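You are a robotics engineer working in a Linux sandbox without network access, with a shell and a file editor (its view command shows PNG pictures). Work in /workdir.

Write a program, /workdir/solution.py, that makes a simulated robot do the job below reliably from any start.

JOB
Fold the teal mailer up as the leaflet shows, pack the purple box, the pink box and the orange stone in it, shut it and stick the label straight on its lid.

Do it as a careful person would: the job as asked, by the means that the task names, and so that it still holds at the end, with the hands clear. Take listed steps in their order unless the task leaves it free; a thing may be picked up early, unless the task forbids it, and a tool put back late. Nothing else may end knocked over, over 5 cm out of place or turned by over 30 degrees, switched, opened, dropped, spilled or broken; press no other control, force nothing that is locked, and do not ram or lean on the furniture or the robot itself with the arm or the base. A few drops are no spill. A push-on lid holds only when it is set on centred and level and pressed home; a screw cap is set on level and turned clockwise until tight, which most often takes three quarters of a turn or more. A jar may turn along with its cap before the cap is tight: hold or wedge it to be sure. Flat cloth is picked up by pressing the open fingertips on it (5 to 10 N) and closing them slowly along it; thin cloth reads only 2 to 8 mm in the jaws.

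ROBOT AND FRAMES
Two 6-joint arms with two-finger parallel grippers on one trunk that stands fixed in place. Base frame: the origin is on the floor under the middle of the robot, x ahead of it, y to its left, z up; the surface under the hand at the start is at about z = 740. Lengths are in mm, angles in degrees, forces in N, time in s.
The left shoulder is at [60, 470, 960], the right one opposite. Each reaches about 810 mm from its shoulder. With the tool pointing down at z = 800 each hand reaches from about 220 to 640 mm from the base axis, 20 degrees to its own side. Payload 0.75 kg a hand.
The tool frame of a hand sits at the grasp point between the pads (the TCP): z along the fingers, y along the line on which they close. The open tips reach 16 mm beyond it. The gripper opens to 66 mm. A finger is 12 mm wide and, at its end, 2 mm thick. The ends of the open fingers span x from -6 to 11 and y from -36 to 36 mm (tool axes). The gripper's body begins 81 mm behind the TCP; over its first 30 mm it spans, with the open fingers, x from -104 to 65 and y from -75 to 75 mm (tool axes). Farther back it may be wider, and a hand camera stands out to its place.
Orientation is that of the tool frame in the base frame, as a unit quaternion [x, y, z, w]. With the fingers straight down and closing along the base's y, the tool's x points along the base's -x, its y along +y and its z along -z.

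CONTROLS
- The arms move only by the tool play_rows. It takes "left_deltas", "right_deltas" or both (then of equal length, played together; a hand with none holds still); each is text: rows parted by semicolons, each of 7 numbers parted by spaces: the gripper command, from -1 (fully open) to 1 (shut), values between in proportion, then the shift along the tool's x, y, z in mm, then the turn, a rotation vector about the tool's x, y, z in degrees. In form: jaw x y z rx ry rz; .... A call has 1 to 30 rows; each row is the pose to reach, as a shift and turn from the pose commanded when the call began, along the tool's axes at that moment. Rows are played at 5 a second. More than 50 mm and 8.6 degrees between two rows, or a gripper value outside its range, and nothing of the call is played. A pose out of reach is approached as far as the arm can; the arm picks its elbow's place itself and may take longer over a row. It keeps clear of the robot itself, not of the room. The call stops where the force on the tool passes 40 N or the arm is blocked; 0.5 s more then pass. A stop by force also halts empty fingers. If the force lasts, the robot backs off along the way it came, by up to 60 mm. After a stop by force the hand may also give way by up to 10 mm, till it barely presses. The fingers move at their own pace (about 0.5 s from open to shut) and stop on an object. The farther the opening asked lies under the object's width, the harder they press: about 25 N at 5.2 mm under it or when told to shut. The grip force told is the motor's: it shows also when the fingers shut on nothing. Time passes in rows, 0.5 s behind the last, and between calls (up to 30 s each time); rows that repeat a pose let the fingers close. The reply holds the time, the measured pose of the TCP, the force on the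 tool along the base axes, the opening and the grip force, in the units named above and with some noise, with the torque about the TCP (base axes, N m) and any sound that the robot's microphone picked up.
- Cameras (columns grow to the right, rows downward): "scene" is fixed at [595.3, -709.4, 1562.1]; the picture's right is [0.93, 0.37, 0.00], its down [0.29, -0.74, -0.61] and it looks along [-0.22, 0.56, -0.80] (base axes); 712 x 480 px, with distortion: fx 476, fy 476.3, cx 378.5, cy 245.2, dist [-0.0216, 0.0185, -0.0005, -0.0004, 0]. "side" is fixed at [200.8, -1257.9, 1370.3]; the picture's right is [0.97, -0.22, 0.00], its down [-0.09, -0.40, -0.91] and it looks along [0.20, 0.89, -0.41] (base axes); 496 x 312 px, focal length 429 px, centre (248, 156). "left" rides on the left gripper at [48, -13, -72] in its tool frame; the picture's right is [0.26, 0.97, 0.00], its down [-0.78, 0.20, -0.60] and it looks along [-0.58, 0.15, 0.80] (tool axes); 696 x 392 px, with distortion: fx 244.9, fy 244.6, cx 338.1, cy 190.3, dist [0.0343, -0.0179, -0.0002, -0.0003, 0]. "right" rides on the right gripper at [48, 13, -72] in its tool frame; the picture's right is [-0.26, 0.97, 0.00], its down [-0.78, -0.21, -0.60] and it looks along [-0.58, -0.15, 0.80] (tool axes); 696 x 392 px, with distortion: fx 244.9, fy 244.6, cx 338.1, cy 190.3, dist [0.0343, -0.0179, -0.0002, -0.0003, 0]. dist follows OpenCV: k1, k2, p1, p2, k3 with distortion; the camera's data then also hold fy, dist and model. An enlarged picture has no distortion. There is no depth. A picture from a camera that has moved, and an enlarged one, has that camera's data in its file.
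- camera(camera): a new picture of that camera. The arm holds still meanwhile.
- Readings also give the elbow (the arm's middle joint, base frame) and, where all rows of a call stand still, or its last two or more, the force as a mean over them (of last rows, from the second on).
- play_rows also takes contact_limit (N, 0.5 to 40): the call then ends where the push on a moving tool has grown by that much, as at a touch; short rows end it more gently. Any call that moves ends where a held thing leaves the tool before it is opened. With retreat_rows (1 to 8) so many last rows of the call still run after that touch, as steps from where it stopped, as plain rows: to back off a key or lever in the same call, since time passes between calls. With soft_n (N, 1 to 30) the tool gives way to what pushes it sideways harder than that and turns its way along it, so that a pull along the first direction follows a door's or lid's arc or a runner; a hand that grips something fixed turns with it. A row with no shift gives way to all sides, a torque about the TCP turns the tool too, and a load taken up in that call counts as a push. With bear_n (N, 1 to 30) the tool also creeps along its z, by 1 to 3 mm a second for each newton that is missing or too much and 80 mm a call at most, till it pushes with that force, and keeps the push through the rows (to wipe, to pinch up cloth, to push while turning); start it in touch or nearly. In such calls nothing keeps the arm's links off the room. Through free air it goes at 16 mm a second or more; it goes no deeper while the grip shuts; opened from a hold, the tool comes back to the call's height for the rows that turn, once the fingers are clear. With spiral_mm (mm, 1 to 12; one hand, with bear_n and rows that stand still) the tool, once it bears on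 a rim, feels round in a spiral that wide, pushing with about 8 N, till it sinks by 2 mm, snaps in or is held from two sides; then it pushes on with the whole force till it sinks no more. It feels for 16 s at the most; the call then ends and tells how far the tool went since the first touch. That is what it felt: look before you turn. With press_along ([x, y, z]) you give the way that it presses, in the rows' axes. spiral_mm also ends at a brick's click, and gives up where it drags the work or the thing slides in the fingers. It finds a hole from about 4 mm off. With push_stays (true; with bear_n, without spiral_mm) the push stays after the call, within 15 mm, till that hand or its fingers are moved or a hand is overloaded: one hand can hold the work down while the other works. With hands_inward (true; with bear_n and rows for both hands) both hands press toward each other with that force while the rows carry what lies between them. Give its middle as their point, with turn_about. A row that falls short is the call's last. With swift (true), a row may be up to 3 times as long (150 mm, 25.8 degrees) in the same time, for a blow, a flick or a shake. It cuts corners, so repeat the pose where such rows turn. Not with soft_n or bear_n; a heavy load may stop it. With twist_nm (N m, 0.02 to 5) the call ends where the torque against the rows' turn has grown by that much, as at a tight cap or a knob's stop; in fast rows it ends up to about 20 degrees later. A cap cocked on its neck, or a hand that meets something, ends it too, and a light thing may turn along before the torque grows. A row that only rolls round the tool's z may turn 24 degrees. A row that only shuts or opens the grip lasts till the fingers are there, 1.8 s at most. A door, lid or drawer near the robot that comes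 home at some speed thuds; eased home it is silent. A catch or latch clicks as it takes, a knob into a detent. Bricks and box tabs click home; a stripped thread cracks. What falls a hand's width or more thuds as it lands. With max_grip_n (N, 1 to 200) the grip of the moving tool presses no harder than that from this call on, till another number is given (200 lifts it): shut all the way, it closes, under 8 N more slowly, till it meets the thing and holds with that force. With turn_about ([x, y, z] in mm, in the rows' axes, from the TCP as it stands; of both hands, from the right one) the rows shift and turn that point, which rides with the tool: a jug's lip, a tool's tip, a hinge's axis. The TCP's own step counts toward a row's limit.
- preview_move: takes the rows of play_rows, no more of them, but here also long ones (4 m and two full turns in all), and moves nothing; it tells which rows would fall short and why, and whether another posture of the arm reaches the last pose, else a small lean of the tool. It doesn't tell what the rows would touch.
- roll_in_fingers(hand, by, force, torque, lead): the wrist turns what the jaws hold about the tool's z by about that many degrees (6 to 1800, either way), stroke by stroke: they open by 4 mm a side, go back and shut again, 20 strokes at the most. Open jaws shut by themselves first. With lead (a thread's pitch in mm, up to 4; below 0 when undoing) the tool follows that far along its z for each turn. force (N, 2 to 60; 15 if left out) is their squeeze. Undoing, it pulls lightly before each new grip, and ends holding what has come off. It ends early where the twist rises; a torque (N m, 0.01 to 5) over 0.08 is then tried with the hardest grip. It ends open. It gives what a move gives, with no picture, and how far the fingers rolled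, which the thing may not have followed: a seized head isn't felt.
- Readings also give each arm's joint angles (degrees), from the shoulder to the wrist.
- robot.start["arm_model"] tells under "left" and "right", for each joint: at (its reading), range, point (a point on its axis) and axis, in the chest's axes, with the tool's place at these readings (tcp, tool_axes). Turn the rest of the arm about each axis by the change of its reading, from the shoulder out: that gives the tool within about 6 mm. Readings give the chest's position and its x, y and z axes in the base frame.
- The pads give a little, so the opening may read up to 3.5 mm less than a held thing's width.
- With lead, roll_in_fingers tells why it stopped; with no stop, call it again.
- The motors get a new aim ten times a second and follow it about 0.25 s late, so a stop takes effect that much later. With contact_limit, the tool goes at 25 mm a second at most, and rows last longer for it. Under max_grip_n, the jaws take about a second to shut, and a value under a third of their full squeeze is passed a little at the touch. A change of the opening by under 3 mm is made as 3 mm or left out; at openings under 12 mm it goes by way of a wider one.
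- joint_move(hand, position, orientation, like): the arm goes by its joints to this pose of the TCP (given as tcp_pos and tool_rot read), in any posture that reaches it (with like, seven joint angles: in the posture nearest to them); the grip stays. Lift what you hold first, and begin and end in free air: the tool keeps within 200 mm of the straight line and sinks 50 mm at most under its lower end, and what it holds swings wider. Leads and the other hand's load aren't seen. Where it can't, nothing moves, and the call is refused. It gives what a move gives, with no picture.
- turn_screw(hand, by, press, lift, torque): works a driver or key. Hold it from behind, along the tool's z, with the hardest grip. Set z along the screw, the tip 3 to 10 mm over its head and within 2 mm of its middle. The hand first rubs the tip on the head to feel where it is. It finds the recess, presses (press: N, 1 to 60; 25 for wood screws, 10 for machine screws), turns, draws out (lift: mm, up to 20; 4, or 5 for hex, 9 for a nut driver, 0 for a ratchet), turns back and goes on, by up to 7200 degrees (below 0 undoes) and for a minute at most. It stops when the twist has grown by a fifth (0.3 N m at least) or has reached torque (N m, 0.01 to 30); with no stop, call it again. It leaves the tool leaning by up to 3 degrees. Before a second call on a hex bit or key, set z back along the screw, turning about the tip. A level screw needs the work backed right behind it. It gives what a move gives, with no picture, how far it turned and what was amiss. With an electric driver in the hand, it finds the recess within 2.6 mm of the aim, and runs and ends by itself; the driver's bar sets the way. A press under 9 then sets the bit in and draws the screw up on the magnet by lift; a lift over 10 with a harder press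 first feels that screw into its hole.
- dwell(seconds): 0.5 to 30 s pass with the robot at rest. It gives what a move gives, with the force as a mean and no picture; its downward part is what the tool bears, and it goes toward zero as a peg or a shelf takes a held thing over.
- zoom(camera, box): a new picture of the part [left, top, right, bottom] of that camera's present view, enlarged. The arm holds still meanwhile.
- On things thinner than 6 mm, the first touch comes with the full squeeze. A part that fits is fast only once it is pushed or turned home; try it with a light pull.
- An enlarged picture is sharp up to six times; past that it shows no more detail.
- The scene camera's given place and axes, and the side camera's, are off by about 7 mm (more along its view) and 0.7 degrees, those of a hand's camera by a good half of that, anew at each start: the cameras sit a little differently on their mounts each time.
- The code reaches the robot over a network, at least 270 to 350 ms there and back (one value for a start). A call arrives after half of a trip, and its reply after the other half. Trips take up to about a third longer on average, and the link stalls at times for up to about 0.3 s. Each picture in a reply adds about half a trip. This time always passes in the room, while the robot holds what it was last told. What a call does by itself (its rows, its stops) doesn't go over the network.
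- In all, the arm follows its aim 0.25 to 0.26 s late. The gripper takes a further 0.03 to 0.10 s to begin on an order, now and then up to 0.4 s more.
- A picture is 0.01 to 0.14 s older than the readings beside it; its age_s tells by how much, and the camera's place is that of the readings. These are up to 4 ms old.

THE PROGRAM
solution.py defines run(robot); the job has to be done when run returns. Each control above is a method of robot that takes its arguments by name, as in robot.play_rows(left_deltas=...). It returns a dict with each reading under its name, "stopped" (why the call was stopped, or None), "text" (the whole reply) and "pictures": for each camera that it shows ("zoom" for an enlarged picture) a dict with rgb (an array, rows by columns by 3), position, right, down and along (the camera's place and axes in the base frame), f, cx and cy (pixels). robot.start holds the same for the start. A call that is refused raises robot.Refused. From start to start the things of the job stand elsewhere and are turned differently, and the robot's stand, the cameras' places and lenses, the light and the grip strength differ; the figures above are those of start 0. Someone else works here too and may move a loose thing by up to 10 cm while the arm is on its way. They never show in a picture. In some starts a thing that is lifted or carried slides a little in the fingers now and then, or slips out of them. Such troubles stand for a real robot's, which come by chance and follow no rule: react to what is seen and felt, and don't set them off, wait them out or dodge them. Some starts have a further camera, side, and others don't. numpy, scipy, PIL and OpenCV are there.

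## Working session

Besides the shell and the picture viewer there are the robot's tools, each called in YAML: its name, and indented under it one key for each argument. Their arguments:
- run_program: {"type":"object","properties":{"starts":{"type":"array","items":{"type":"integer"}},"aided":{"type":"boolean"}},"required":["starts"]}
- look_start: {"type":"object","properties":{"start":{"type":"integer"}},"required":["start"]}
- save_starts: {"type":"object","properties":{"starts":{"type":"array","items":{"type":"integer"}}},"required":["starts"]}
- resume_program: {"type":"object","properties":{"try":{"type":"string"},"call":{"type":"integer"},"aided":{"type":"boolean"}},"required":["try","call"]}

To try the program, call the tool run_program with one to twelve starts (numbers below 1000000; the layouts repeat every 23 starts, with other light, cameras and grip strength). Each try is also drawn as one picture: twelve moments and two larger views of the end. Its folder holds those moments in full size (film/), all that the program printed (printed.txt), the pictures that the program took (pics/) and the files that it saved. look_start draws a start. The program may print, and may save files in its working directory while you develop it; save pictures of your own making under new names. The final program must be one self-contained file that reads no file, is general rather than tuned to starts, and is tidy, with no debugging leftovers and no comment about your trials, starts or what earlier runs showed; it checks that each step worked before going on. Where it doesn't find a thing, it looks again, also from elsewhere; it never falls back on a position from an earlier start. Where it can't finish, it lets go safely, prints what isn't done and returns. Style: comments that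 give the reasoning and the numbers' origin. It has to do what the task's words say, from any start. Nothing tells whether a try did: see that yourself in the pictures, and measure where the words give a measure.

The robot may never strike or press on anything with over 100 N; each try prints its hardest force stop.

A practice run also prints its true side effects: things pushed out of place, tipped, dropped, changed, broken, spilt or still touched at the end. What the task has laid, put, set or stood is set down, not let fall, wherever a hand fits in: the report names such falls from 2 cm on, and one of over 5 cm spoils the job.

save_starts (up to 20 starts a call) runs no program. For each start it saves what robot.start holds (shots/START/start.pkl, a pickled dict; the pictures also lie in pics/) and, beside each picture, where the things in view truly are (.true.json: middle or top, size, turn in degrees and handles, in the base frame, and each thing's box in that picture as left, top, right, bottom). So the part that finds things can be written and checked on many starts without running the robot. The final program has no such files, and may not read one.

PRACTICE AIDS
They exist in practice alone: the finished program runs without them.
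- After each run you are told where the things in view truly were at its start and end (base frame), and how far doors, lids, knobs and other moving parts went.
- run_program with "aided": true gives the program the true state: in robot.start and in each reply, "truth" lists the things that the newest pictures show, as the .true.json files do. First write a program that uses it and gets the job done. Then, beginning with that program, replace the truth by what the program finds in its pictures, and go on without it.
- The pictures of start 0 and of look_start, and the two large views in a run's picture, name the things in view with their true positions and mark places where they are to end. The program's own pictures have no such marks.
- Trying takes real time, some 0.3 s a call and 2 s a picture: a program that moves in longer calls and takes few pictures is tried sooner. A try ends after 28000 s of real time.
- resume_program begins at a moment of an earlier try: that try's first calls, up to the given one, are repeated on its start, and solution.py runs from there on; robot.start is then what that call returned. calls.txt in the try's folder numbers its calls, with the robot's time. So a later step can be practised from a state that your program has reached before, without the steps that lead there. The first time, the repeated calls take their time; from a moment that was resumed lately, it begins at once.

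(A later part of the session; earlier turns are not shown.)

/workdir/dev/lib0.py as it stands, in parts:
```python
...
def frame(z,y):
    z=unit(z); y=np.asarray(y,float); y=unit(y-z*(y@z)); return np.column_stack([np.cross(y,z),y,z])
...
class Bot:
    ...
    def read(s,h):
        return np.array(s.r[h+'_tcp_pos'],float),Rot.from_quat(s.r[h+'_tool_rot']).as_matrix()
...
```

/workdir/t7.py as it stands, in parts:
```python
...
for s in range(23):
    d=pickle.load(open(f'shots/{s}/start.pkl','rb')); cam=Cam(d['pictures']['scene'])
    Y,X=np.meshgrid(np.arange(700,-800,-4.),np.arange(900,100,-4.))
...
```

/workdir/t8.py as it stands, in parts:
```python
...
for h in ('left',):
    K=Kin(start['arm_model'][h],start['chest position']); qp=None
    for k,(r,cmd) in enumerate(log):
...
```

View /workdir/m.png

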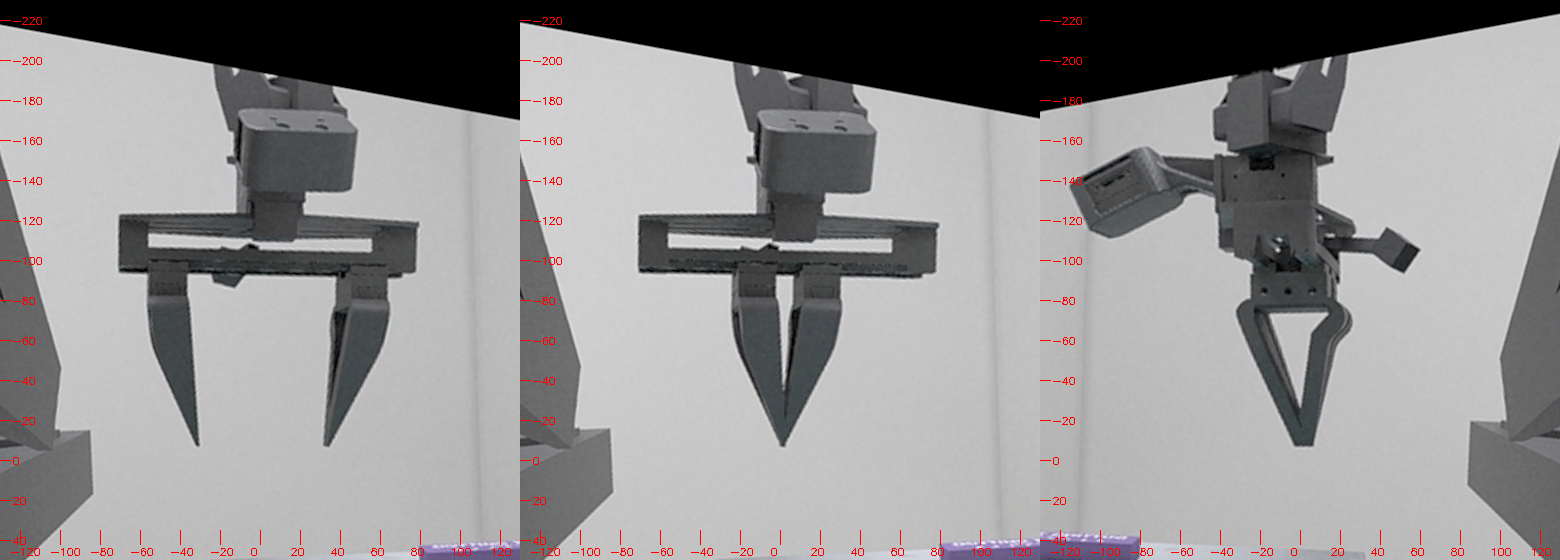

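```bash
mkdir -p /workdir/src; cd /workdir; cat > src/a_base.py <<'E'
import cv2
import numpy as np
from scipy.optimize import least_squares
from scipy.spatial.transform import Rotation

TABLE = 740.0
SIDES = ("left", "right")
UP = np.array([0.0, 0.0, 1.0])


class GiveUp(Exception):
    """A step could not be done, even after trying again."""


# ---------------------------------------------------------------- geometry

def vec(*v):
    return np.array(v, float)


def unit(v):
    v = np.asarray(v, float)
    return v / (np.linalg.norm(v) + 1e-12)


def cross(a, b):
    return np.array([a[1] * b[2] - a[2] * b[1], a[2] * b[0] - a[0] * b[2], a[0] * b[1] - a[1] * b[0]])


def sind(a):
    return np.sin(np.radians(a))


def cosd(a):
    return np.cos(np.radians(a))


def wrap(a, period=360.0):
    return (a + period / 2) % period - period / 2


def turned(v):
    """Rotation matrix of a rotation vector in degrees."""
    return cv2.Rodrigues(np.radians(np.asarray(v, float)))[0]


def turn_of(R):
    """Rotation vector, in degrees, of a rotation matrix."""
    return Rotation.from_matrix(R).as_rotvec(degrees=True)


def about_z(a):
    return turned([0, 0, a])


def nearest_rotation(M):
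    u, _, v = np.linalg.svd(M)
    return u @ v


def tool_axes(z, y):
    """Tool orientation with the fingers along z that close as nearly along y as they can."""
    z = unit(z)
    y = unit(np.asarray(y, float) - z * np.dot(y, z))
    return np.column_stack([cross(y, z), y, z])


def jaw_for(opening):
    return float(np.clip(1 - opening / 33.0, -1, 1))


# ---------------------------------------------------------------- arms

TIP = 16.0                       # the fingertips lie this far beyond the TCP
JOINTS = [0, 1, 3, 4, 5, 6]      # of the seven angles that are read, the third is a dummy

# What lies between the motors' readings and the true hand, and how large it may be (one sigma):
# joint zeros, play taken up by the load, play taken up by the last motion, the arm's foot
# (shift, turn), and the camera's seat on the hand (shift, turn).
ZERO, LOAD_PLAY, MOVE_PLAY, FOOT, SEAT = slice(0, 6), slice(6, 12), slice(12, 18), slice(18, 24), slice(24, 30)
ERROR_SIGMA = vec(1.5, 1.5, 1.5, 2.5, 3, 3, 0.01, 0.01, 0.01, 0.4, 0.4, 0.4, 0.3, 0.1, 0.1, 0.2, 0.2, 0.2,
                  10, 10, 10, 0.3, 0.3, 0.5, 4, 4, 4, 0.4, 0.4, 0.4)


class Arm:
    """One arm's kinematics, its calibration, and what was last commanded and read."""

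    def __init__(self, side, start):
        self.side = side
        self.sign = 1 if side == "left" else -1
        model = start["arm_model"][side]
        chest = np.array(start["chest position"], float)
        self.home = np.array(model["at"], float)[JOINTS]
        self.points = np.array(model["point"], float)[JOINTS] + chest
        self.axes = np.array([unit(a) for a in np.array(model["axis"], float)[JOINTS]])
        self.limits = np.array(model["range"], float)[JOINTS] + [3, -3]
        self.home_tcp = np.array(model["tcp"], float) + chest
        self.home_axes = nearest_rotation(np.array(model["tool_axes"], float).T)
        self.error = np.zeros(30)
        self.way = np.zeros(6)                   # the direction in which each joint last moved
        # Dry friction: a joint trails its command by this much, moving down and moving up.
        self.trail = np.array([[-0.3, -1.0, -0.6, -0.5, -0.5, -0.4], [0.3, 0.65, 0.65, 0.5, 0.5, 0.4]])
        self.q = self.home.copy()
        self.take(start)
        self.command = (self.tcp, self.tcp_axes)
        self.q_command = self.q.copy()
        self.q_aim = self.q.copy()
        self.jaw = jaw_for(self.opening)

    def chain(self, q):
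        """TCP, tool axes, and each joint's point and axis."""
        R, t = np.eye(3), np.zeros(3)
        points, axes = np.empty((6, 3)), np.empty((6, 3))
        for i in range(6):
            points[i], axes[i] = R @ self.points[i] + t, R @ self.axes[i]
            R = R @ turned(self.axes[i] * (q[i] - self.home[i]))
            t = points[i] - R @ self.points[i]
        return R @ self.home_tcp + t, R @ self.home_axes, points, axes

    def load_signs(self, q):
        """Which way the hand's weight pushes each joint (a soft sign of its torque)."""
        tcp, R, points, axes = self.chain(q)
        centre = tcp - 110 * R[:, 2] - 10 * R[:, 0]
        return np.tanh(np.cross(centre - points, -UP).__mul__(axes).sum(1) / 12)

    def true_pose(self, q, error=None, way=None, load=None):
        e = self.error if error is None else error
        way = self.way if way is None else way
        load = self.load_signs(q) if load is None else load
        tcp, R = self.chain(q + e[ZERO] + e[LOAD_PLAY] * load - e[MOVE_PLAY] * way)[:2]
        foot = turned(e[FOOT][3:])
        return self.points[0] + foot @ (tcp - self.points[0]) + e[FOOT][:3], foot @ R

    def solve(self, tcp, R, q):
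        """Joint angles near q at which the readings would give this pose, and the miss in mm."""
        q = np.array(q, float)
        for _ in range(40):
            t, Q, points, axes = self.chain(q)
            miss = np.r_[tcp - t, 200 * cv2.Rodrigues(R @ Q.T)[0].ravel()]
            if np.abs(miss).max() < 0.05:
                break
            J = np.vstack([np.cross(axes, t - points).T, 200 * axes.T])
            step = np.degrees(np.linalg.solve(J.T @ J + 20 * np.eye(6), J.T @ miss))
            before, q = q, np.clip(q + step * min(1, 20 / np.abs(step).max()), *self.limits.T)
            if np.abs(q - before).max() < 0.002:
                break
        return q, float(np.linalg.norm(miss))

    def solve_true(self, tcp, R, q):
        """Readings near q at which the hand truly has this pose."""
        e = self.error
        foot = turned(e[FOOT][3:])
        tcp = self.points[0] + foot.T @ (tcp - e[FOOT][:3] - self.points[0])
        q, miss = self.solve(tcp, foot.T @ R, q + e[ZERO])
        return q - e[ZERO] - e[LOAD_PLAY] * self.load_signs(q), miss

    def take(self, reply):
        side = self.side
        self.tcp = np.array(reply[side + "_tcp_pos"], float)
        self.tcp_axes = Rotation.from_quat(reply[side + "_tool_rot"]).as_matrix()
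        self.force = np.array(reply[side + "_ft_force"], float)
        self.opening = float(reply[side + "_opening"])
        # The pose is read more finely than the joint angles are.
        q = self.solve(self.tcp, self.tcp_axes, np.array(reply[side + "_joint angles"], float)[JOINTS])[0]
        self.way = np.clip(self.way + (q - self.q) / 0.3 * (np.abs(q - self.q) > 0.06), -1, 1)
        self.q = q

    def tip(self):
        """Where the point between the fingertips truly is, and the tool's axes."""
        tcp, R = self.true_pose(self.q)
        return tcp + TIP * R[:, 2], R

    def aim(self):
        """Where the fingertips were last sent."""
        tcp, R = self.true_pose(self.q_aim, way=np.zeros(6))
        return tcp + TIP * R[:, 2], R

    def posture(self, tip, R, q=None):
        return self.solve_true(tip - TIP * R[:, 2], R, self.q if q is None else q)


class Rig:
    """The robot, moved in true fingertip poses."""

    def __init__(self, robot):
        self.robot = robot
        self.arms = {side: Arm(side, robot.start) for side in SIDES}
        self.reply = robot.start

    def call(self, name, **arguments):
        self.reply = getattr(self.robot, name)(**arguments)
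        for arm in self.arms.values():
            arm.take(self.reply)
        return self.reply

    def joint_path(self, arm, stations, step, turn):
        """Joint angles and jaw, row by row, through stations (tip, axes[, jaw]) on straight lines."""
        (tip, R), q, jaw, rows = arm.aim(), arm.q_aim, arm.jaw, []
        for station in stations:
            goal, Q = np.asarray(station[0], float), station[1]
            jaw = station[2] if len(station) > 2 else jaw
            swing = turn_of(R.T @ Q)
            n = max(1, int(np.ceil(max(np.linalg.norm(goal - tip) / step, np.linalg.norm(swing) / turn) - 0.01)))
            for f in np.arange(1, n + 1) / n:
                q, miss = arm.posture(tip + (goal - tip) * f, R @ turned(swing * f), q)
                if miss > 6:
                    raise GiveUp(f"the {arm.side} hand cannot reach {np.round(goal)}")
                rows.append((q, jaw))
            tip, R = goal, Q
        return rows

    def move(self, left=None, right=None, step=30.0, turn=6.0, settle=0, **options):
        """Lead the fingertips through stations. Returns False where the robot stopped short."""
        paths = {side: self.joint_path(self.arms[side], stations, step, turn)
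                 for side, stations in zip(SIDES, (left, right)) if stations}
        done = self.play(paths, **options)
        for _ in range(settle if done else 0):
            off = {side: [path[-1]] for side, path in paths.items() if self.lag(side) > 1.2}
            if not off:
                break
            done = self.play(off, from_reading=True)
        return done

    def lag(self, side):
        arm = self.arms[side]
        return float(np.linalg.norm(arm.tip()[0] - arm.aim()[0]))

    def play(self, paths, from_reading=False, free=True, **options):
        """Play joint paths, leading each joint by what its friction will cost."""
        count = max(len(path) for path in paths.values())
        commands, ways = {}, {}
        for side, path in paths.items():
            arm = self.arms[side]
            path = path + [path[-1]] * (count - len(path))
            last = arm.q - arm.error[MOVE_PLAY] * arm.way if from_reading else arm.q_aim
            lead, way, run = arm.q_command - last, np.zeros(6), np.zeros(6)
            commands[side] = []
            for q, jaw in path:
                change = q - last
                moving = np.abs(change) > 0.06
                run = np.where(moving, np.where(np.sign(change) == way, run, 0) + np.abs(change), run)
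                way = np.where(moving, np.sign(change), way)
                last = np.where(moving, q, last)
                lead = np.where(moving, np.where(way > 0, arm.trail[1], arm.trail[0]) + arm.error[MOVE_PLAY] * way, lead)
                commands[side].append((q, last + lead, jaw))
            ways[side] = way * (run > 1.5)
        rows = self.within_limits(commands)
        for first in range(0, len(next(iter(rows.values()))), 30):
            if not self.send({side: r[first:first + 30] for side, r in rows.items()}, options):
                return False
        for side, way in ways.items() if free else ():
            arm = self.arms[side]
            for j in np.flatnonzero(way):
                k = int(way[j] > 0)
                arm.trail[k, j] += 0.25 * np.clip(arm.q_command[j] - arm.q[j] - arm.trail[k, j], -0.3, 0.3)
        return True

    def within_limits(self, commands):
        """Rows as (aim, command, jaw, TCP, axes), split where a step would pass 50 mm or 8.6 degrees."""
        rows = {side: [] for side in commands}
        before = {side: (self.arms[side].q_aim, self.arms[side].q_command) + self.arms[side].command for side in commands}
        for k in range(len(next(iter(commands.values())))):
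            parts = 1
            for side in commands:
                tcp, R = self.arms[side].chain(commands[side][k][1])[:2]
                parts = max(parts, np.linalg.norm(tcp - before[side][2]) / 44,
                            np.linalg.norm(turn_of(before[side][3].T @ R)) / 7.6)
            parts = int(np.ceil(parts))
            for side in commands:
                aim, command, jaw = commands[side][k]
                old_aim, old, old_tcp, old_R = before[side]
                tcp, R = self.arms[side].chain(command)[:2]
                for f in np.arange(1, parts + 1) / parts:
                    rows[side].append((old_aim + f * (aim - old_aim), old + f * (command - old), jaw,
                                       old_tcp + f * (tcp - old_tcp), old_R @ turned(f * turn_of(old_R.T @ R))))
                before[side] = (aim, command, tcp, R)
        return rows

    def send(self, rows, options):
        texts = {}
        for side, part in rows.items():
            tcp, R = self.arms[side].command
            texts[side + "_deltas"] = "; ".join(
                " ".join(f"{v:.3f}" for v in np.r_[jaw, R.T @ (p - tcp), turn_of(R.T @ Q)]) for _, _, jaw, p, Q in part)
        reply = self.call("play_rows", **texts, **options)
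        short = bool(reply["stopped"]) or "out of reach" in reply["text"]
        for side, part in rows.items():
            arm = self.arms[side]
            arm.q_aim, arm.q_command, arm.jaw = part[-1][:3]
            arm.command = part[-1][3:]
            if short:
                # The robot has set its command back to about where the tool is.
                arm.command, arm.q_command, arm.q_aim = (arm.tcp, arm.tcp_axes), arm.q.copy(), arm.q.copy()
        return not short
E
cat > src/b_see.py <<'E'


# ---------------------------------------------------------------- pictures

class View:
    """A picture with its camera. p and R (right, down, along) are the best known true pose."""

    def __init__(self, picture):
        self.rgb = np.asarray(picture["rgb"])[..., :3]
        self.p = np.array(picture["position"], float)
        self.R = nearest_rotation(np.column_stack([picture["right"], picture["down"], picture["along"]]).astype(float))
        self.f = vec(picture["f"], picture.get("fy", picture["f"]))
        self.centre = vec(picture["cx"], picture["cy"]) - 0.5
        self.dist = np.array(picture.get("dist", np.zeros(5)), float)
        smooth = cv2.GaussianBlur(self.rgb.astype(np.float32), (0, 0), 0.6)
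        red, green, blue = smooth[..., 0], smooth[..., 1], smooth[..., 2]
        # The card has half as much red as green and blue, under any of the lights; greys give 0.
        self.teal = (0.7 * green + 0.3 * blue - red) / (green + red + 30)
        self.bright = smooth.max(2)
        self.red = red

    def project(self, points, p=None, R=None):
        local = (points - (self.p if p is None else p)) @ (self.R if R is None else R)
        depth = np.maximum(local[..., 2], 1e-3)
        x, y = local[..., 0] / depth, local[..., 1] / depth
        k1, k2, p1, p2, k3 = self.dist
        r = np.minimum(x * x + y * y, 3.2)       # beyond the picture's corners the polynomial folds back
        gain = 1 + r * (k1 + r * (k2 + r * k3))
        return np.stack([x * gain + 2 * p1 * x * y + p2 * (r + 2 * x * x),
                         y * gain + p1 * (r + 2 * y * y) + 2 * p2 * x * y], -1) * self.f + self.centre

    def rays(self, pixels):
        K = np.array([[self.f[0], 0, self.centre[0]], [0, self.f[1], self.centre[1]], [0, 0, 1]])
        flat = cv2.undistortPoints(np.asarray(pixels, float).reshape(-1, 1, 2), K, self.dist)[:, 0]
        return np.c_[flat, np.ones(len(flat))] @ self.R.T

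    def on_plane(self, pixels, z):
        rays = self.rays(pixels)
        return self.p + rays * ((z - self.p[2]) / np.minimum(rays[:, 2:], -1e-3))


def sample(image, pixels):
    """Bilinear lookup; NaN outside the picture."""
    pixels = np.clip(pixels, -1e4, 1e4).astype(np.float32)
    shape = pixels.shape[:-1]
    if pixels.size == 0:
        return np.zeros(shape + image.shape[2:], np.float32)
    grid = pixels if pixels.ndim == 3 else pixels.reshape(-1, 1, 2)
    found = cv2.remap(image.astype(np.float32, copy=False), grid, None, cv2.INTER_LINEAR, borderValue=(np.nan,) * 4)
    return found.reshape(shape + image.shape[2:])


# ---------------------------------------------------------------- the mailer

# The blank in its own frame: origin in the middle of the floor panel, X to the right along the
# box, Y towards the lid. Measured on rectified pictures of the flat card, which is 3 mm thick.
CARD = 3.0
HALF_X, HALF_Y, WALL = 93.3, 52.6, 58.0


def mirrored(half):
    return half + [(-x, y) for x, y in half[::-1] if x]


def panels():
    """name: (parent, a point on its crease, the way from the crease into the panel, outline)."""
    made = {
        "floor": (None, (0, 0), (0, 1), mirrored([(HALF_X, -HALF_Y), (HALF_X, HALF_Y)])),
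        "front": ("floor", (0, -HALF_Y), (0, -1), mirrored([(0, -100), (7, -103), (10, -110), (91, -110), (91, -HALF_Y)])),
        "back": ("floor", (0, HALF_Y), (0, 1), mirrored([(91, HALF_Y), (91, 111.5)])),
        "lid": ("back", (0, 110.7), (0, 1), mirrored([(83, 111.5), (83, 213)])),
        "flap": ("lid", (0, 211.7), (0, 1), mirrored([(78, 213), (78, 240), (76, 250), (71, 257.5), (63, 262.5), (54, 264)])),
    }
    ear = [(91, 55), (135, 55), (139.5, 59), (139.5, 93), (114, 108), (91, 108.5)]
    for s, tag in ((-1, "L"), (1, "R")):
        for name, parent, crease, outline in (
                ("front ear", "front", 90.0, [(x, -y) for x, y in ear]),
                ("back ear", "back", 90.0, ear),
                ("wing", "lid", 82.0, [(83, 113), (100, 118.5), (110, 126.5), (120, 139), (132, 157), (132, 189), (83, 205)]),
                ("outer", "floor", HALF_X, [(HALF_X, -54), (152.5, -54), (152.5, 54), (HALF_X, 54)]),
                ("top", "outer " + tag, 151.3, [(152.5, -50), (158.2, -49.7), (158.2, 49.7), (152.5, 50)]),
                ("inner", "top " + tag, 158.2, [(158.2, -49.7), (215.2, -46.7), (215.2, 46.7), (158.2, 49.7)])):
            made[f"{name} {tag}"] = (parent, (s * crease, 0), (s, 0), [(s * x, y) for x, y in outline])
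    return {name: (parent, vec(*at, 0), vec(*way, 0), np.array(outline, float))
            for name, (parent, at, way, outline) in made.items()}


PANELS = panels()


def rim_samples():
    """Points every 4 mm round each panel: panel name, point, outward normal, and whether the edge is cut."""
    found = {}
    for name, (_, _, _, outline) in PANELS.items():
        turn = np.sign(cv2.contourArea(outline.astype(np.float32), True))
        points, normals = [], []
        for a, b in zip(outline, np.roll(outline, -1, 0)):
            length = np.linalg.norm(b - a)
            if length >= 7:
                along = (b - a) / length
                for t in np.linspace(2.5, length - 2.5, max(1, int(length / 4))):
                    points.append(np.r_[a + along * t, 0])
                    normals.append(vec(along[1], -along[0], 0) * turn)
        found[name] = np.array(points), np.array(normals)
    return found


RIMS = rim_samples()


class Mailer:
    """Where the mailer lies and how far each crease is folded."""

    def __init__(self, x, y, yaw, angles=None):
        self.x, self.y, self.yaw = x, y, yaw
        self.angles = dict(angles or {name: 0.0 for name in PANELS if name != "floor"})

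    def copy(self, **changes):
        made = Mailer(self.x, self.y, self.yaw, self.angles)
        made.__dict__.update(changes)
        return made

    def folded(self, angles):
        return Mailer(self.x, self.y, self.yaw, {**self.angles, **angles})

    @property
    def axes(self):
        return about_z(self.yaw)

    def at(self, x, y, z):
        """A point of the box's frame (z above the table) in the robot's frame."""
        return self.axes @ vec(x, y, z) + vec(self.x, self.y, TABLE)

    def local(self, point):
        return (np.asarray(point, float) - vec(self.x, self.y, TABLE)) @ self.axes

    def frames(self):
        """For each panel the rotation and shift that take the flat blank's mid-plane to its place."""
        frames = {"floor": (self.axes, vec(self.x, self.y, TABLE + CARD / 2))}
        for name, (parent, crease, way, _) in PANELS.items():
            if parent:
                R, t = frames[parent]
                fold = turned(cross(way, UP) * self.angles[name])
                frames[name] = (R @ fold, t + R @ (crease - fold @ crease))
        return frames

    def on(self, name, x, y, z=0.0):
        """Where the blank's point (x, y) on this panel is, z off its mid-plane towards the inner face."""
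        R, t = self.frames()[name]
        return R @ vec(x, y, z) + t


def inside(outline, points):
    """Which of the 2D points lie in the polygon."""
    a, b = outline, np.roll(outline, -1, 0)
    x, y = points[:, :1], points[:, 1:2]
    straddles = (a[:, 1] > y) != (b[:, 1] > y)
    with np.errstate(divide="ignore", invalid="ignore"):
        beyond = x < a[:, 0] + (y - a[:, 1]) * (b[:, 0] - a[:, 0]) / (b[:, 1] - a[:, 1])
    return (straddles & beyond).sum(1) % 2 == 1


def card_along(frames, eye, points):
    """How far along the ray from the eye through each point (1 = the point) the first panel lies."""
    first = np.full(len(points), np.inf)
    for name, (R, t) in frames.items():
        origin, rays = (eye - t) @ R, (points - eye) @ R
        outline = PANELS[name][3]
        for face in (-CARD / 2, CARD / 2):
            with np.errstate(divide="ignore", invalid="ignore"):
                reach = (face - origin[2]) / rays[:, 2]
            hits = origin[:2] + rays[:, :2] * reach[:, None]
            near = np.flatnonzero((reach > 0) & (reach < first) & (hits > outline.min(0)).all(1) & (hits < outline.max(0)).all(1))
            near = near[inside(outline, hits[near])]
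            first[near] = reach[near]
    return first


def outline_points(mailer, view, p, R):
    """The points of the card's faces that lie on its outline in this view.

    Returns their panel's name, their place on the blank, their pixels and the outline's normal there."""
    frames = mailer.frames()
    names, spots, points, normals, tangents = [], [], [], [], []
    for name, (Q, t) in frames.items():
        rim, out = RIMS[name]
        rim = rim + UP * CARD / 2 * np.sign((p - t) @ Q[:, 2])
        names += [name] * len(rim)
        spots.append(rim)
        points.append(rim @ Q.T + t)
        normals.append(out @ Q.T)
        tangents.append(np.cross(out, UP) @ Q.T)
    names, spots, points, normals, tangents = np.array(names), *map(np.vstack, (spots, points, normals, tangents))
    pixels = view.project(points, p, R)
    height, width = view.teal.shape
    keep = ((points - p) @ R[:, 2] > 25) & (pixels > 4).all(1) & (pixels < (width - 5, height - 5)).all(1)
    names, spots, points, normals, tangents, pixels = (a[keep] for a in (names, spots, points, normals, tangents, pixels))
    sight = points - p
    sight /= np.linalg.norm(sight, axis=1)[:, None]
    side = np.cross(tangents, sight)
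    side /= np.linalg.norm(side, axis=1)[:, None] + 1e-9
    facing = (side * normals).sum(1)
    side *= np.sign(facing)[:, None]
    keep = (np.abs(facing) > 0.15) & np.isinf(card_along(frames, p, points + 4 * side))
    along = view.project(points + 0.5 * tangents, p, R) - pixels
    across = np.c_[along[:, 1], -along[:, 0]] / (np.linalg.norm(along, axis=1)[:, None] + 1e-9)
    across *= np.sign((across * (view.project(points + 0.5 * side, p, R) - pixels)).sum(1))[:, None]
    return names[keep], spots[keep], pixels[keep], across[keep]


def teal_edges(view, pixels, across, reach):
    """Along each normal the nearest strong step from teal to something that is not the (black) robot."""
    steps = np.arange(-reach - 4, reach + 4.1, 0.5)
    line = pixels[:, None] + across[:, None] * steps[None, :, None]
    teal, red = sample(view.teal, line), sample(view.red, line)
    drop = np.nan_to_num(teal[:, 6:-10] - teal[:, 10:-6])
    clean = (teal[:, 2:-14] > 0.13) & (teal[:, 14:-2] < 0.08) & (red[:, 16:] > 62)
    rank = np.where(clean, drop * (1 - 0.4 * np.abs(steps[8:-8]) / reach), 0)
    best, rows = rank.argmax(1), np.arange(len(pixels))
    window = np.clip(best[:, None] + np.arange(-3, 4), 0, drop.shape[1] - 1)
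    weight = np.maximum(drop[rows[:, None], window], 0) ** 2 + 1e-9
    offset = (weight * steps[8:-8][window]).sum(1) / weight.sum(1)
    return pixels + across * offset[:, None], rank[rows, best] > 0.05


def fit_mailer(mailer, views, loose, camera_sigma, reaches=(24, 14, 8, 5, 3, 3)):
    """Fit the mailer's outline to the views.

    loose maps "x", "y", "yaw" and crease names to how far each may be off (one sigma); each camera may be
    off by camera_sigma (mm, degrees). Returns the fitted mailer, the cameras' poses, and details of the fit."""
    keys = list(loose)
    sigma = np.r_[[loose[k] for k in keys], np.tile(np.repeat(camera_sigma, 3), len(views))]
    x = np.zeros(len(sigma))

    def state(x):
        made = mailer.copy()
        for key, change in zip(keys, x):
            if key in made.angles:
                made.angles[key] += change
            else:
                setattr(made, key, getattr(made, key) + change)
        shifts = x[len(keys):].reshape(-1, 6)
        return made, [(v.p + d[:3], turned(d[3:]) @ v.R) for v, d in zip(views, shifts)]

    def misses(x, matches):
        made, poses = state(x)
        frames = made.frames()
        out = []
        for view, pose, (groups, spots, target, across) in zip(views, poses, matches):
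            points = np.empty_like(spots)
            for name, rows in groups.items():
                points[rows] = spots[rows] @ frames[name][0].T + frames[name][1]
            out.append(((view.project(points, *pose) - target) * across).sum(1))
        return np.concatenate(out)

    for reach in reaches:
        made, poses = state(x)
        matches, expected = [], 0
        for view, pose in zip(views, poses):
            names, spots, pixels, across = outline_points(made, view, *pose)
            target, seen = teal_edges(view, pixels, across, reach)
            expected += int((sample(view.red, pixels + 3 * across) > 62).sum() + (sample(view.teal, pixels + 3 * across) > 0.13).sum())
            groups = {name: np.flatnonzero(names[seen] == name) for name in set(names[seen])}
            matches.append((groups, spots[seen], target[seen], across[seen]))
        scale = max(0.7, reach / 5)
        for _ in range(2):
            miss = misses(x, matches)
            J = np.column_stack([(misses(x + d, matches) - miss) / 0.02 for d in 0.02 * np.eye(len(x))])
            # Neighbouring points err alike, so a point counts as much as a pixel error of twice the scale.
            weight = 1 / (1 + (miss / scale) ** 2) / (2 * scale) ** 2
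            information = (J.T * weight) @ J
            x = x - np.linalg.solve(information + np.diag(sigma ** -2.0), (J.T * weight) @ miss + x / sigma ** 2)
    good = int((np.abs(misses(x, matches)) < 1.5).sum())
    spread = np.sqrt(np.diag(np.linalg.inv(information + np.diag(sigma ** -2.0))))
    return (*state(x), dict(good=good, share=good / max(expected, 1), information=information, spread=dict(zip(keys, spread))))
E
cat > t10.py <<'E'
exec(open('src/a_base.py').read()); exec(open('src/b_see.py').read())
import pickle,time
np.set_printoptions(precision=2,suppress=True,linewidth=200)
log,start=pickle.load(open('runs/005_start8/log.pkl','rb')); M=Mailer(323,133,-90.8)
old,_=pickle.load(open('/tmp/cal8.pkl','rb'))
for (h,r,pic,cmd),o in list(zip(log,old))[::4]:
    t=time.time(); v=View(pic); m,poses,d=fit_mailer(M,[v],{},(12,4),(40,28,20,14,8,5,3,3))
    print(h,d['good'],round(d['share'],2),poses[0][0]-o[6],turn_of(poses[0][1]@o[7].T),np.sqrt(np.diag(np.linalg.inv(d['information']))),round(time.time()-t,2))
E
python3 t10.py
```

```text
left 221 0.96 [-0.09 -0.2   0.17] [ 0.04 -0.    0.02] [0.57 1.08 1.11 0.2  0.11 0.1 ] 0.11
left 133 0.89 [-0.35 -0.04 -0.26] [-0.05 -0.06  0.05] [1.53 1.04 1.03 0.23 0.22 0.28] 0.09
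left 202 0.93 [-0.31 -0.06  0.09] [ 0.01 -0.04  0.04] [1.22 1.13 0.45 0.19 0.17 0.11] 0.1
left 126 0.94 [-0.33  0.16 -0.2 ] [-0.04 -0.05  0.01] [1.29 1.28 1.86 0.37 0.18 0.17] 0.09
left 116 0.93 [-0.04  0.34 -0.06] [-0.04 -0.02 -0.04] [0.57 1.59 0.54 0.16 0.15 0.21] 0.09
left 219 0.96 [-0.12 -0.18 -0.1 ] [-0.   -0.02  0.03] [0.45 0.56 0.5  0.1  0.12 0.07] 0.09
right 168 0.98 [ 0.14 -0.79 -0.43] [ 0.16 -0.02  0.05] [2.71 1.46 1.15 0.31 0.32 0.33] 0.09
right 83 0.95 [ 0.15 -0.06  0.5 ] [-0.07  0.09 -0.03] [0.49 1.53 1.3  0.32 0.17 0.09] 0.09
right 83 0.74 [-0.06 -0.34 -0.01] [ 0.04 -0.01 -0.01] [0.6  1.69 0.4  0.15 0.1  0.16] 0.08
right 136 0.99 [ 0.73 -0.19 -0.28] [0.06 0.19 0.01] [0.84 0.3  0.44 0.09 0.21 0.08] 0.09
right 116 0.97 [0.34 0.06 0.04] [-0.05  0.09  0.02] [0.59 0.56 0.51 0.19 0.2  0.12] 0.08
```

```bash
cd /workdir; cat > t11.py <<'E'
exec(open('src/a_base.py').read()); exec(open('src/b_see.py').read())
import pickle,time
np.set_printoptions(precision=2,suppress=True,linewidth=200)
log,start=pickle.load(open('runs/005_start8/log.pkl','rb'))
ims=[]
for k in (0,3,6,22,25,28):
    h,r,pic,cmd=log[k]; v=View(pic); tcp=np.array(r[h+'_tcp_pos']); R=Rotation.from_quat(r[h+'_tool_rot']).as_matrix(); o=r[h+'_opening']
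    x0,y0=(220,90); S=2.2
    im=cv2.resize(v.rgb[y0:y0+150,x0:x0+240,::-1],None,fx=S,fy=S,interpolation=cv2.INTER_CUBIC); im=(255*(im/255.)**.6).astype('u1')
    for s in (-1,1):
        P=np.array([[-16,0,-14],[-4.5,0,16],[4.5,0,16],[12,0,-14],[12,13,-14],[4.5,1.5,16],[-4.5,1.5,16],[-16,13,-14]],float); P[:,1]=s*(P[:,1]+o/2)
        u=(v.project(P@R.T+tcp)+.5-[x0,y0])*S; cv2.polylines(im,[u.round().astype(int)],True,(0,0,255),1)
    ims.append(im); print(h,o,R.T@(v.p-tcp))
cv2.imwrite('m.png',np.vstack([np.hstack(ims[:3]),np.hstack(ims[3:])]))
E
python3 t11.py
```

```text
left 66.0 [ 48.34 -13.6  -70.99]
left 33.0 [ 49.09 -13.26 -71.85]
left 0.0 [ 46.95 -12.99 -72.32]
right 66.0 [ 48.46  12.39 -71.52]
right 33.0 [ 47.82  13.53 -72.13]
right 0.0 [ 48.19  13.9  -71.86]
```

View /workdir/m.png

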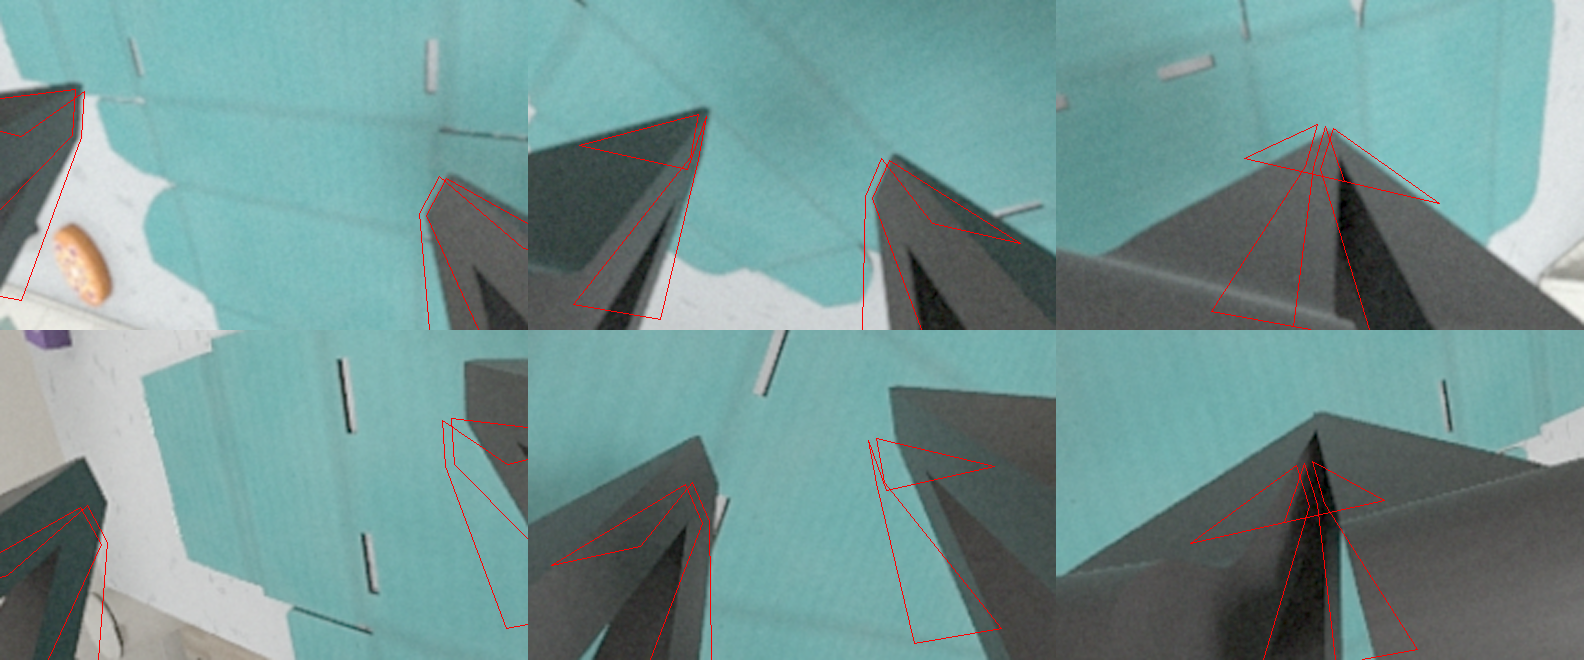

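```bash
cd /workdir; cat > t12.py <<'E'
exec(open('src/a_base.py').read()); exec(open('src/b_see.py').read())
import pickle,time
np.set_printoptions(precision=2,suppress=True,linewidth=200)
def mount(st,h):
    v=View(st['pictures'][h]); R=Rotation.from_quat(st[h+'_tool_rot']).as_matrix(); return R.T@(v.p-st[h+'_tcp_pos']),R.T@v.R
S=[pickle.load(open(f'shots/{s}/start.pkl','rb')) for s in range(28)]
MT={}
for h in SIDES:
    m=[mount(s,h) for s in S]; MT[h]=np.mean([a for a,b in m],0),nearest_rotation(np.mean([b for a,b in m],0)); print(MT[h][0],np.std([a for a,b in m],0),MT[h][1].T.round(4).tolist())
def wire(g,o):
    # g: x0,x1,thick, outer edge end x,y ; inner edge end x,y
    P=[];Q=[];sg=[]
    for s in (-1,1):
        E=[((g[3],g[4],-9),(g[0],g[2],16),7),((g[0],0,16),(g[1],0,16),3),((g[1],0,16),(g[5],g[6],-9),7)]
        for a,b,n in E:
            a=vec(*a);b=vec(*b)
            for t in np.linspace(.15,.85,n) if n>3 else (.35,.55,.75):
                p=a+(b-a)*t; q=p+unit(b-a)*.3
                P.append([p[0],s*(p[1]+o/2),p[2]]);Q.append([q[0],s*(q[1]+o/2),q[2]]);sg.append(s)
    return np.array(P),np.array(Q),np.array(sg)
def pix(v,h,g,o,d):
    P,Q,sg=wire(g,o); a=v.project(P,MT[h][0]+d,MT[h][1]); t=v.project(Q,MT[h][0]+d,MT[h][1])-a; t/=np.linalg.norm(t,axis=1)[:,None]
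    return a,np.c_[-t[:,1],t[:,0]]*sg[:,None]
def coarse(v,im,h,g,o):
    G=np.stack(np.meshgrid(*[np.arange(-13,13.1,1.)]*3),-1).reshape(-1,3); P,_,_=wire(g,o); _,n=pix(v,h,g,o,np.zeros(3))
    u=v.project(P[None]-G[:,None],*MT[h]); L=np.log(im+15)
    sc=np.clip(sample(L,u+2*n)-sample(L,u-2*n),-.5,.7).mean(1)-.0002*(G**2).sum(1); return G[sc.argmax()],sc.max()
def edges(v,im,h,g,o,d,r=3):
    a,n=pix(v,h,g,o,d); k=np.arange(-r-1,r+1.1,.25); L=sample(im,a[:,None]+n[:,None]*k[None,:,None]); e=np.maximum(L[:,8:]-L[:,:-8],0)**4+1e-6
    return a+n*((e*k[4:-4]).sum(1)/e.sum(1))[:,None],n
log,start=pickle.load(open('runs/005_start8/log.pkl','rb')); D=[]
for h in SIDES:
    for o in (66,33):
        V=[View(l[2]) for l in log if l[0]==h and abs(l[1][h+'_opening']-o)<1]; D.append((V[0],np.mean([v.bright for v in V],0),h,o,SIDES.index(h)))
g=vec(-4.5,4.5,1.5,-14,11,12,0); ds=[coarse(D[i][0],D[i][1],D[i][2],g,66)[0] for i in (0,2)]
for k,s in enumerate(S):
    for h in SIDES:
        v=View(s['pictures'][h]); d,sc=coarse(v,v.bright,h,g,66)
        if sc>.45: D.append((v,v.bright,h,66,len(ds))); ds.append(d)
x=np.r_[g,np.ravel(ds)]; print(len(ds))
for it in range(4):
    T=[edges(v,im,h,x[:7],o,x[7+3*i:10+3*i]) for v,im,h,o,i in D]
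    def f(x): return np.r_[np.concatenate([((pix(v,h,x[:7],o,x[7+3*i:10+3*i])[0]-t)*n).sum(1)*(3 if i<2 else 1) for (v,im,h,o,i),(t,n) in zip(D,T)]),x[7:]*.05,(x[:7]-g)*.02]
    sp=np.zeros((len(f(x)),len(x))); sp[:,:7]=1
    for k,dd in enumerate(D): sp[k*34:k*34+34,7+3*dd[4]:10+3*dd[4]]=1
    sp[len(D)*34:len(D)*34+len(x)-7,7:]=np.eye(len(x)-7)
    r=least_squares(f,x,loss='soft_l1',f_scale=.4,jac_sparsity=sp,max_nfev=8); x=r.x
    print(x[:7],x[7:13],x[13:].reshape(-1,3).mean(0),x[13:].reshape(-1,3).std(0),np.median(abs(r.fun[:len(D)*34])))
E
python3 t12.py
```

```text
[ 48.32 -12.72 -71.78] [0.98 0.61 0.79] [[0.2566, 0.9665, 0.0], [-0.7758, 0.206, -0.5965], [-0.5765, 0.153, 0.8026]]
[ 48.15  12.82 -72.43] [0.61 0.54 0.13] [[-0.2562, 0.9666, 0.0002], [-0.7758, -0.2055, -0.5965], [-0.5766, -0.153, 0.8026]]
2
[ -6.32   4.63   2.58 -12.63  10.58  12.35  -0.4 ] [ 6.69  4.74  2.52 -2.75 13.11  9.91] [nan nan nan] [nan nan nan] 3.3880875543117988
[ -6.26   4.69   2.51 -13.53  11.93  12.75  -0.45] [ 6.76  4.71  2.43 -2.46 13.31 10.13] [nan nan nan] [nan nan nan] 3.1691843088134277
[ -6.17   4.83   2.41 -14.77  13.79  13.23  -0.76] [ 7.02  4.74  2.19 -2.27 13.42 10.74] [nan nan nan] [nan nan nan] 2.8205498039114936
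[ -5.26   4.93   1.67 -15.93  15.25  12.97  -0.67] [ 7.16  4.76  2.06 -2.03 13.39  9.95] [nan nan nan] [nan nan nan] 3.089862027824152/workdir/t12.py:48: RuntimeWarning: Mean of empty slice.
  print(x[:7],x[7:13],x[13:].reshape(-1,3).mean(0),x[13:].reshape(-1,3).std(0),np.median(abs(r.fun[:len(D)*34])))
numpy/_core/_methods.py:136: RuntimeWarning: invalid value encountered in divide
  ret = um.true_divide(
numpy/_core/_methods.py:222: RuntimeWarning: Degrees of freedom <= 0 for slice
  ret = _var(a, axis=axis, dtype=dtype, out=out, ddof=ddof,
numpy/_core/_methods.py:180: RuntimeWarning: invalid value encountered in divide
  arrmean = um.true_divide(arrmean, div, out=arrmean,
numpy/_core/_methods.py:211: RuntimeWarning: invalid value encountered in divide
  ret = um.true_divide(
```

```bash
cd /workdir; sed -i 's/return a,np.c_\[-t\[:,1\],t\[:,0\]\]\*sg\[:,None\]/return a,-np.c_[-t[:,1],t[:,0]]*sg[:,None]/' t12.py; cat >> t12.py <<'E'
for s in S[:6]+S[23:25]: print([np.r_[mount(s,h)[0],turn_of(mount(s,h)[1]@MT[h][1].T)] for h in SIDES])
for l in log[:8]:
    st=dict(l[1]); st['pictures']={l[0]:l[2]}; m=mount(st,l[0]); print(m[0],turn_of(m[1]@MT[l[0]][1].T))
E
python3 t12.py 2>&1 | tail -22
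```

```text
[ 48.15  12.82 -72.43] [0.61 0.54 0.13] [[-0.2562, 0.9666, 0.0002], [-0.7758, -0.2055, -0.5965], [-0.5766, -0.153, 0.8026]]
2
[ -6.05   5.18   3.53 -15.2   12.65  12.65   1.83] [-3.09 -0.32  4.53 -8.33 -4.13  0.51] [nan nan nan] [nan nan nan] 1.5615347821122207
[ -7.5    5.5    4.85 -14.65  12.94  12.33   4.8 ] [-2.39 -0.67  3.92 -8.06 -4.17  0.55] [nan nan nan] [nan nan nan] 1.0910852919236689
[ -6.28   5.74   4.64 -15.98  14.06  11.62   8.46] [-1.8  -0.98  3.35 -7.9  -4.13  0.49] [nan nan nan] [nan nan nan] 1.1694846048163021
[ -6.12   5.83   4.77 -16.    14.04  11.23  10.36] [-1.67 -0.95  3.39 -7.85 -4.17  0.54] [nan nan nan] [nan nan nan] 1.0824989520111246
[array([ 49.42, -13.08, -71.84,  -0.07,   0.03,  -0.01]), array([ 47.37,  13.2 , -72.65,  -0.01,  -0.02,  -0.07])]
[array([ 47.84, -13.47, -72.02,  -0.03,  -0.04,  -0.02]), array([ 48.41,  13.61, -72.23,   0.01,   0.02,   0.02])]
[array([ 48.53, -12.37, -72.04,  -0.03,  -0.02,   0.12]), array([ 48.33,  12.17, -72.54,   0.04,   0.01,   0.1 ])]
[array([ 49.25, -12.17, -72.03,   0.02,   0.02,  -0.14]), array([ 47.9 ,  12.55, -72.51,   0.11,  -0.02,  -0.04])]
[array([ 47.69, -13.04, -71.74,   0.1 ,  -0.09,   0.11]), array([ 48.95,  13.11, -72.47,   0.04,  -0.03,   0.05])]
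[array([ 49.14, -11.99, -71.68,  -0.01,   0.03,  -0.08]), array([ 47.74,  12.05, -72.37,  -0.04,  -0.07,  -0.05])]
[array([ 47.6 , -11.99, -71.9 ,   0.11,   0.02,   0.07]), array([ 49.02,  12.21, -72.62,  -0.04,   0.03,   0.01])]
[array([ 44.5 , -12.48, -67.76,   0.18,   0.  ,   0.07]), array([ 48.62,  13.23, -72.18,   0.08,   0.02,   0.07])]
[ 48.34 -13.6  -70.99] [ 0.03 -0.12  0.02]
[ 47.19 -13.43 -71.55] [-0.19 -0.09  0.24]
[ 48.48 -12.96 -71.17] [ 0.15  0.1  -0.04]
[ 49.09 -13.26 -71.85] [ 0.04 -0.04  0.01]
[ 47.11 -12.84 -71.49] [ 0.02 -0.14 -0.02]
[ 47.13 -12.59 -71.24] [-0.04 -0.27 -0.11]
[ 46.95 -12.99 -72.32] [ 0.04 -0.05 -0.01]
[ 48.4  -13.28 -71.26] [ 0.14  0.13 -0.02]
```

```bash
cd /workdir; python3 - <<'E'
s=open('t12.py').read()
s=s[:s.index("g=vec(-4.5")]
s+='''
for h in SIDES:
    d=np.array([View(l[2]).p-l[1][h+'_tcp_pos']-Rotation.from_quat(l[1][h+'_tool_rot']).as_matrix()@MT[h][0] for l in log if l[0]==h]); print(d.mean(0),d.std(0))
g=vec(-4.5,4.5,1.5,-14,11,12,0); ims=[]
D=D[:3]+[(View(s['pictures'][h]),View(s['pictures'][h]).bright,h,66,0) for s in S[1:3] for h in SIDES][:3]
for v,im,h,o,i in D:
    d,sc=coarse(v,im,h,g,o); print(d,sc); a,n=pix(v,h,g,o,d); t,_=edges(v,im,h,g,o,d)
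    x0,y0=(220,90); K=2.2
    o=cv2.cvtColor(cv2.resize((255*(im[y0:y0+150,x0:x0+240]/255.)**.6).astype('u1'),None,fx=K,fy=K),cv2.COLOR_GRAY2BGR)
    for p,q,r in zip(a,n,t):
        f=lambda p:tuple(((p+.5-[x0,y0])*K).round().astype(int)); cv2.line(o,f(p),f(p+q*5),(0,0,255)); cv2.circle(o,f(r),1,(0,255,0))
    ims.append(o)
cv2.imwrite('m.png',np.vstack([np.hstack(ims[:3]),np.hstack(ims[3:])]))
'''
exec(s)
E
```

```text
[ 48.32 -12.72 -71.78] [0.98 0.61 0.79] [[0.2566, 0.9665, 0.0], [-0.7758, 0.206, -0.5965], [-0.5765, 0.153, 0.8026]]
[ 48.15  12.82 -72.43] [0.61 0.54 0.13] [[-0.2562, 0.9666, 0.0002], [-0.7758, -0.2055, -0.5965], [-0.5766, -0.153, 0.8026]]
[-0.23 -0.95 -0.1 ] [0.42 0.27 0.23]
[0.19 0.91 0.07] [0.51 0.46 0.49]
[-4.  0.  5.] 0.3175422745227814
[-5.  0.  6.] 0.3019961097717285
[-9. -4.  0.] 0.41864317712783816
[-8. -1.  8.] 0.3185790376186371
[-4. -4.  3.] 0.349312503862381
[-8.  2.  6.] 0.3434004430294037
```

View /workdir/m.png

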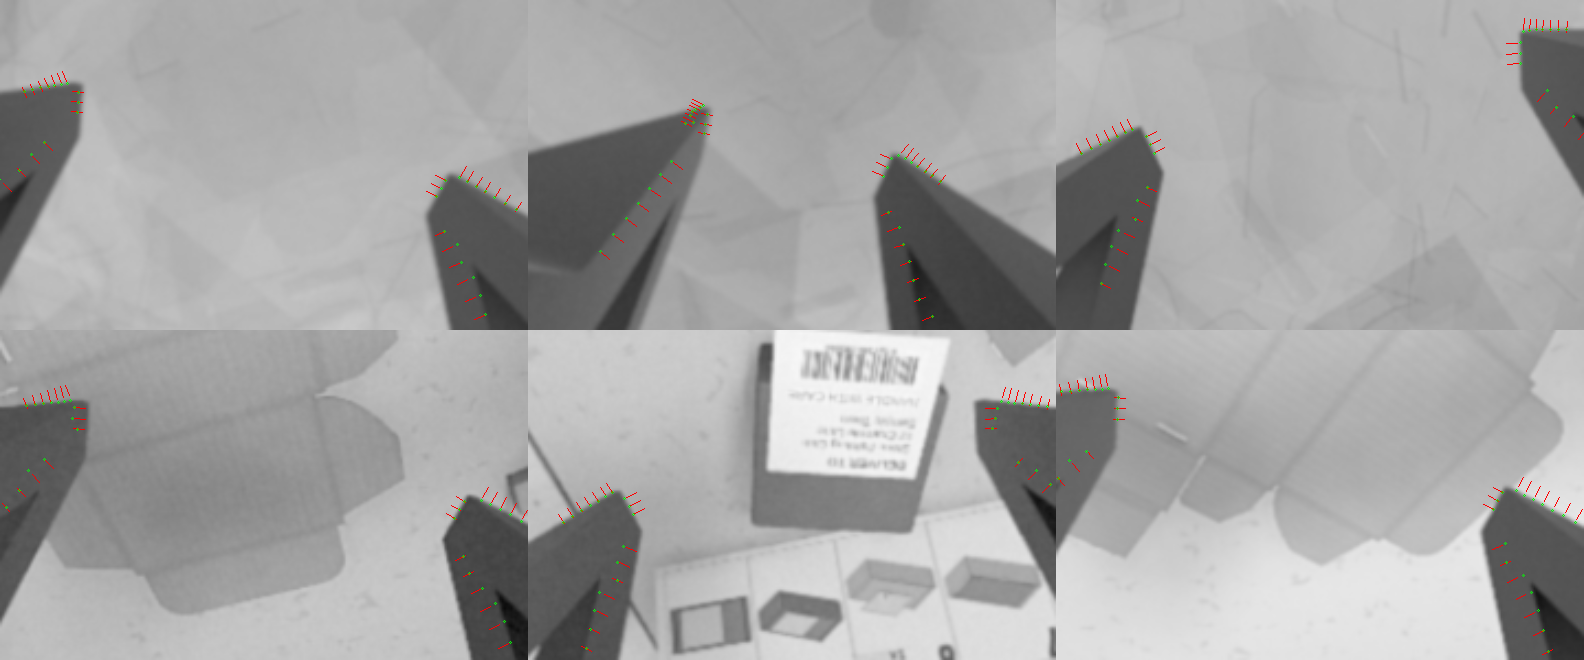

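```bash
cd /workdir; sed -i 's/return a,-np.c_/return a,np.c_/; s/g=vec(-4.5,4.5,1.5,-14,11,12,0)/g=vec(4.5,-4.5,1.5,12,11,-14,0)/' t12.py; sed -i '$d' t12.py; sed -i '$d' t12.py; sed -i '$d' t12.py;  python3 t12.py 2>&1 | tail -5
```

```text
37
[  5.04  -4.83   2.26  10.65  11.84 -13.82   1.45] [-2.03 -1.11  4.23 -8.37 -4.03  1.36] [-2.84  0.64  0.62] [2.61 2.86 3.45] 0.392705624602784
[  4.53  -5.36   2.26   9.7   12.94 -14.08   2.37] [-2.18 -1.31  3.23 -8.67 -4.03  0.77] [-2.75  0.6  -1.25] [2.68 2.88 3.5 ] 0.19359219762594948
[  4.79  -5.     2.15   9.97  12.79 -13.6    2.31] [-1.83 -1.3   2.99 -8.34 -4.04  0.56] [-2.35  0.59 -1.68] [2.69 2.89 3.49] 0.18175707691517573
[  7.24  -2.54   2.16  12.44  12.76 -11.12   2.31] [ 0.63 -1.3   2.97 -5.88 -4.03  0.54] [ 0.11  0.59 -1.72] [2.69 2.89 3.48] 0.1819969758875423
```

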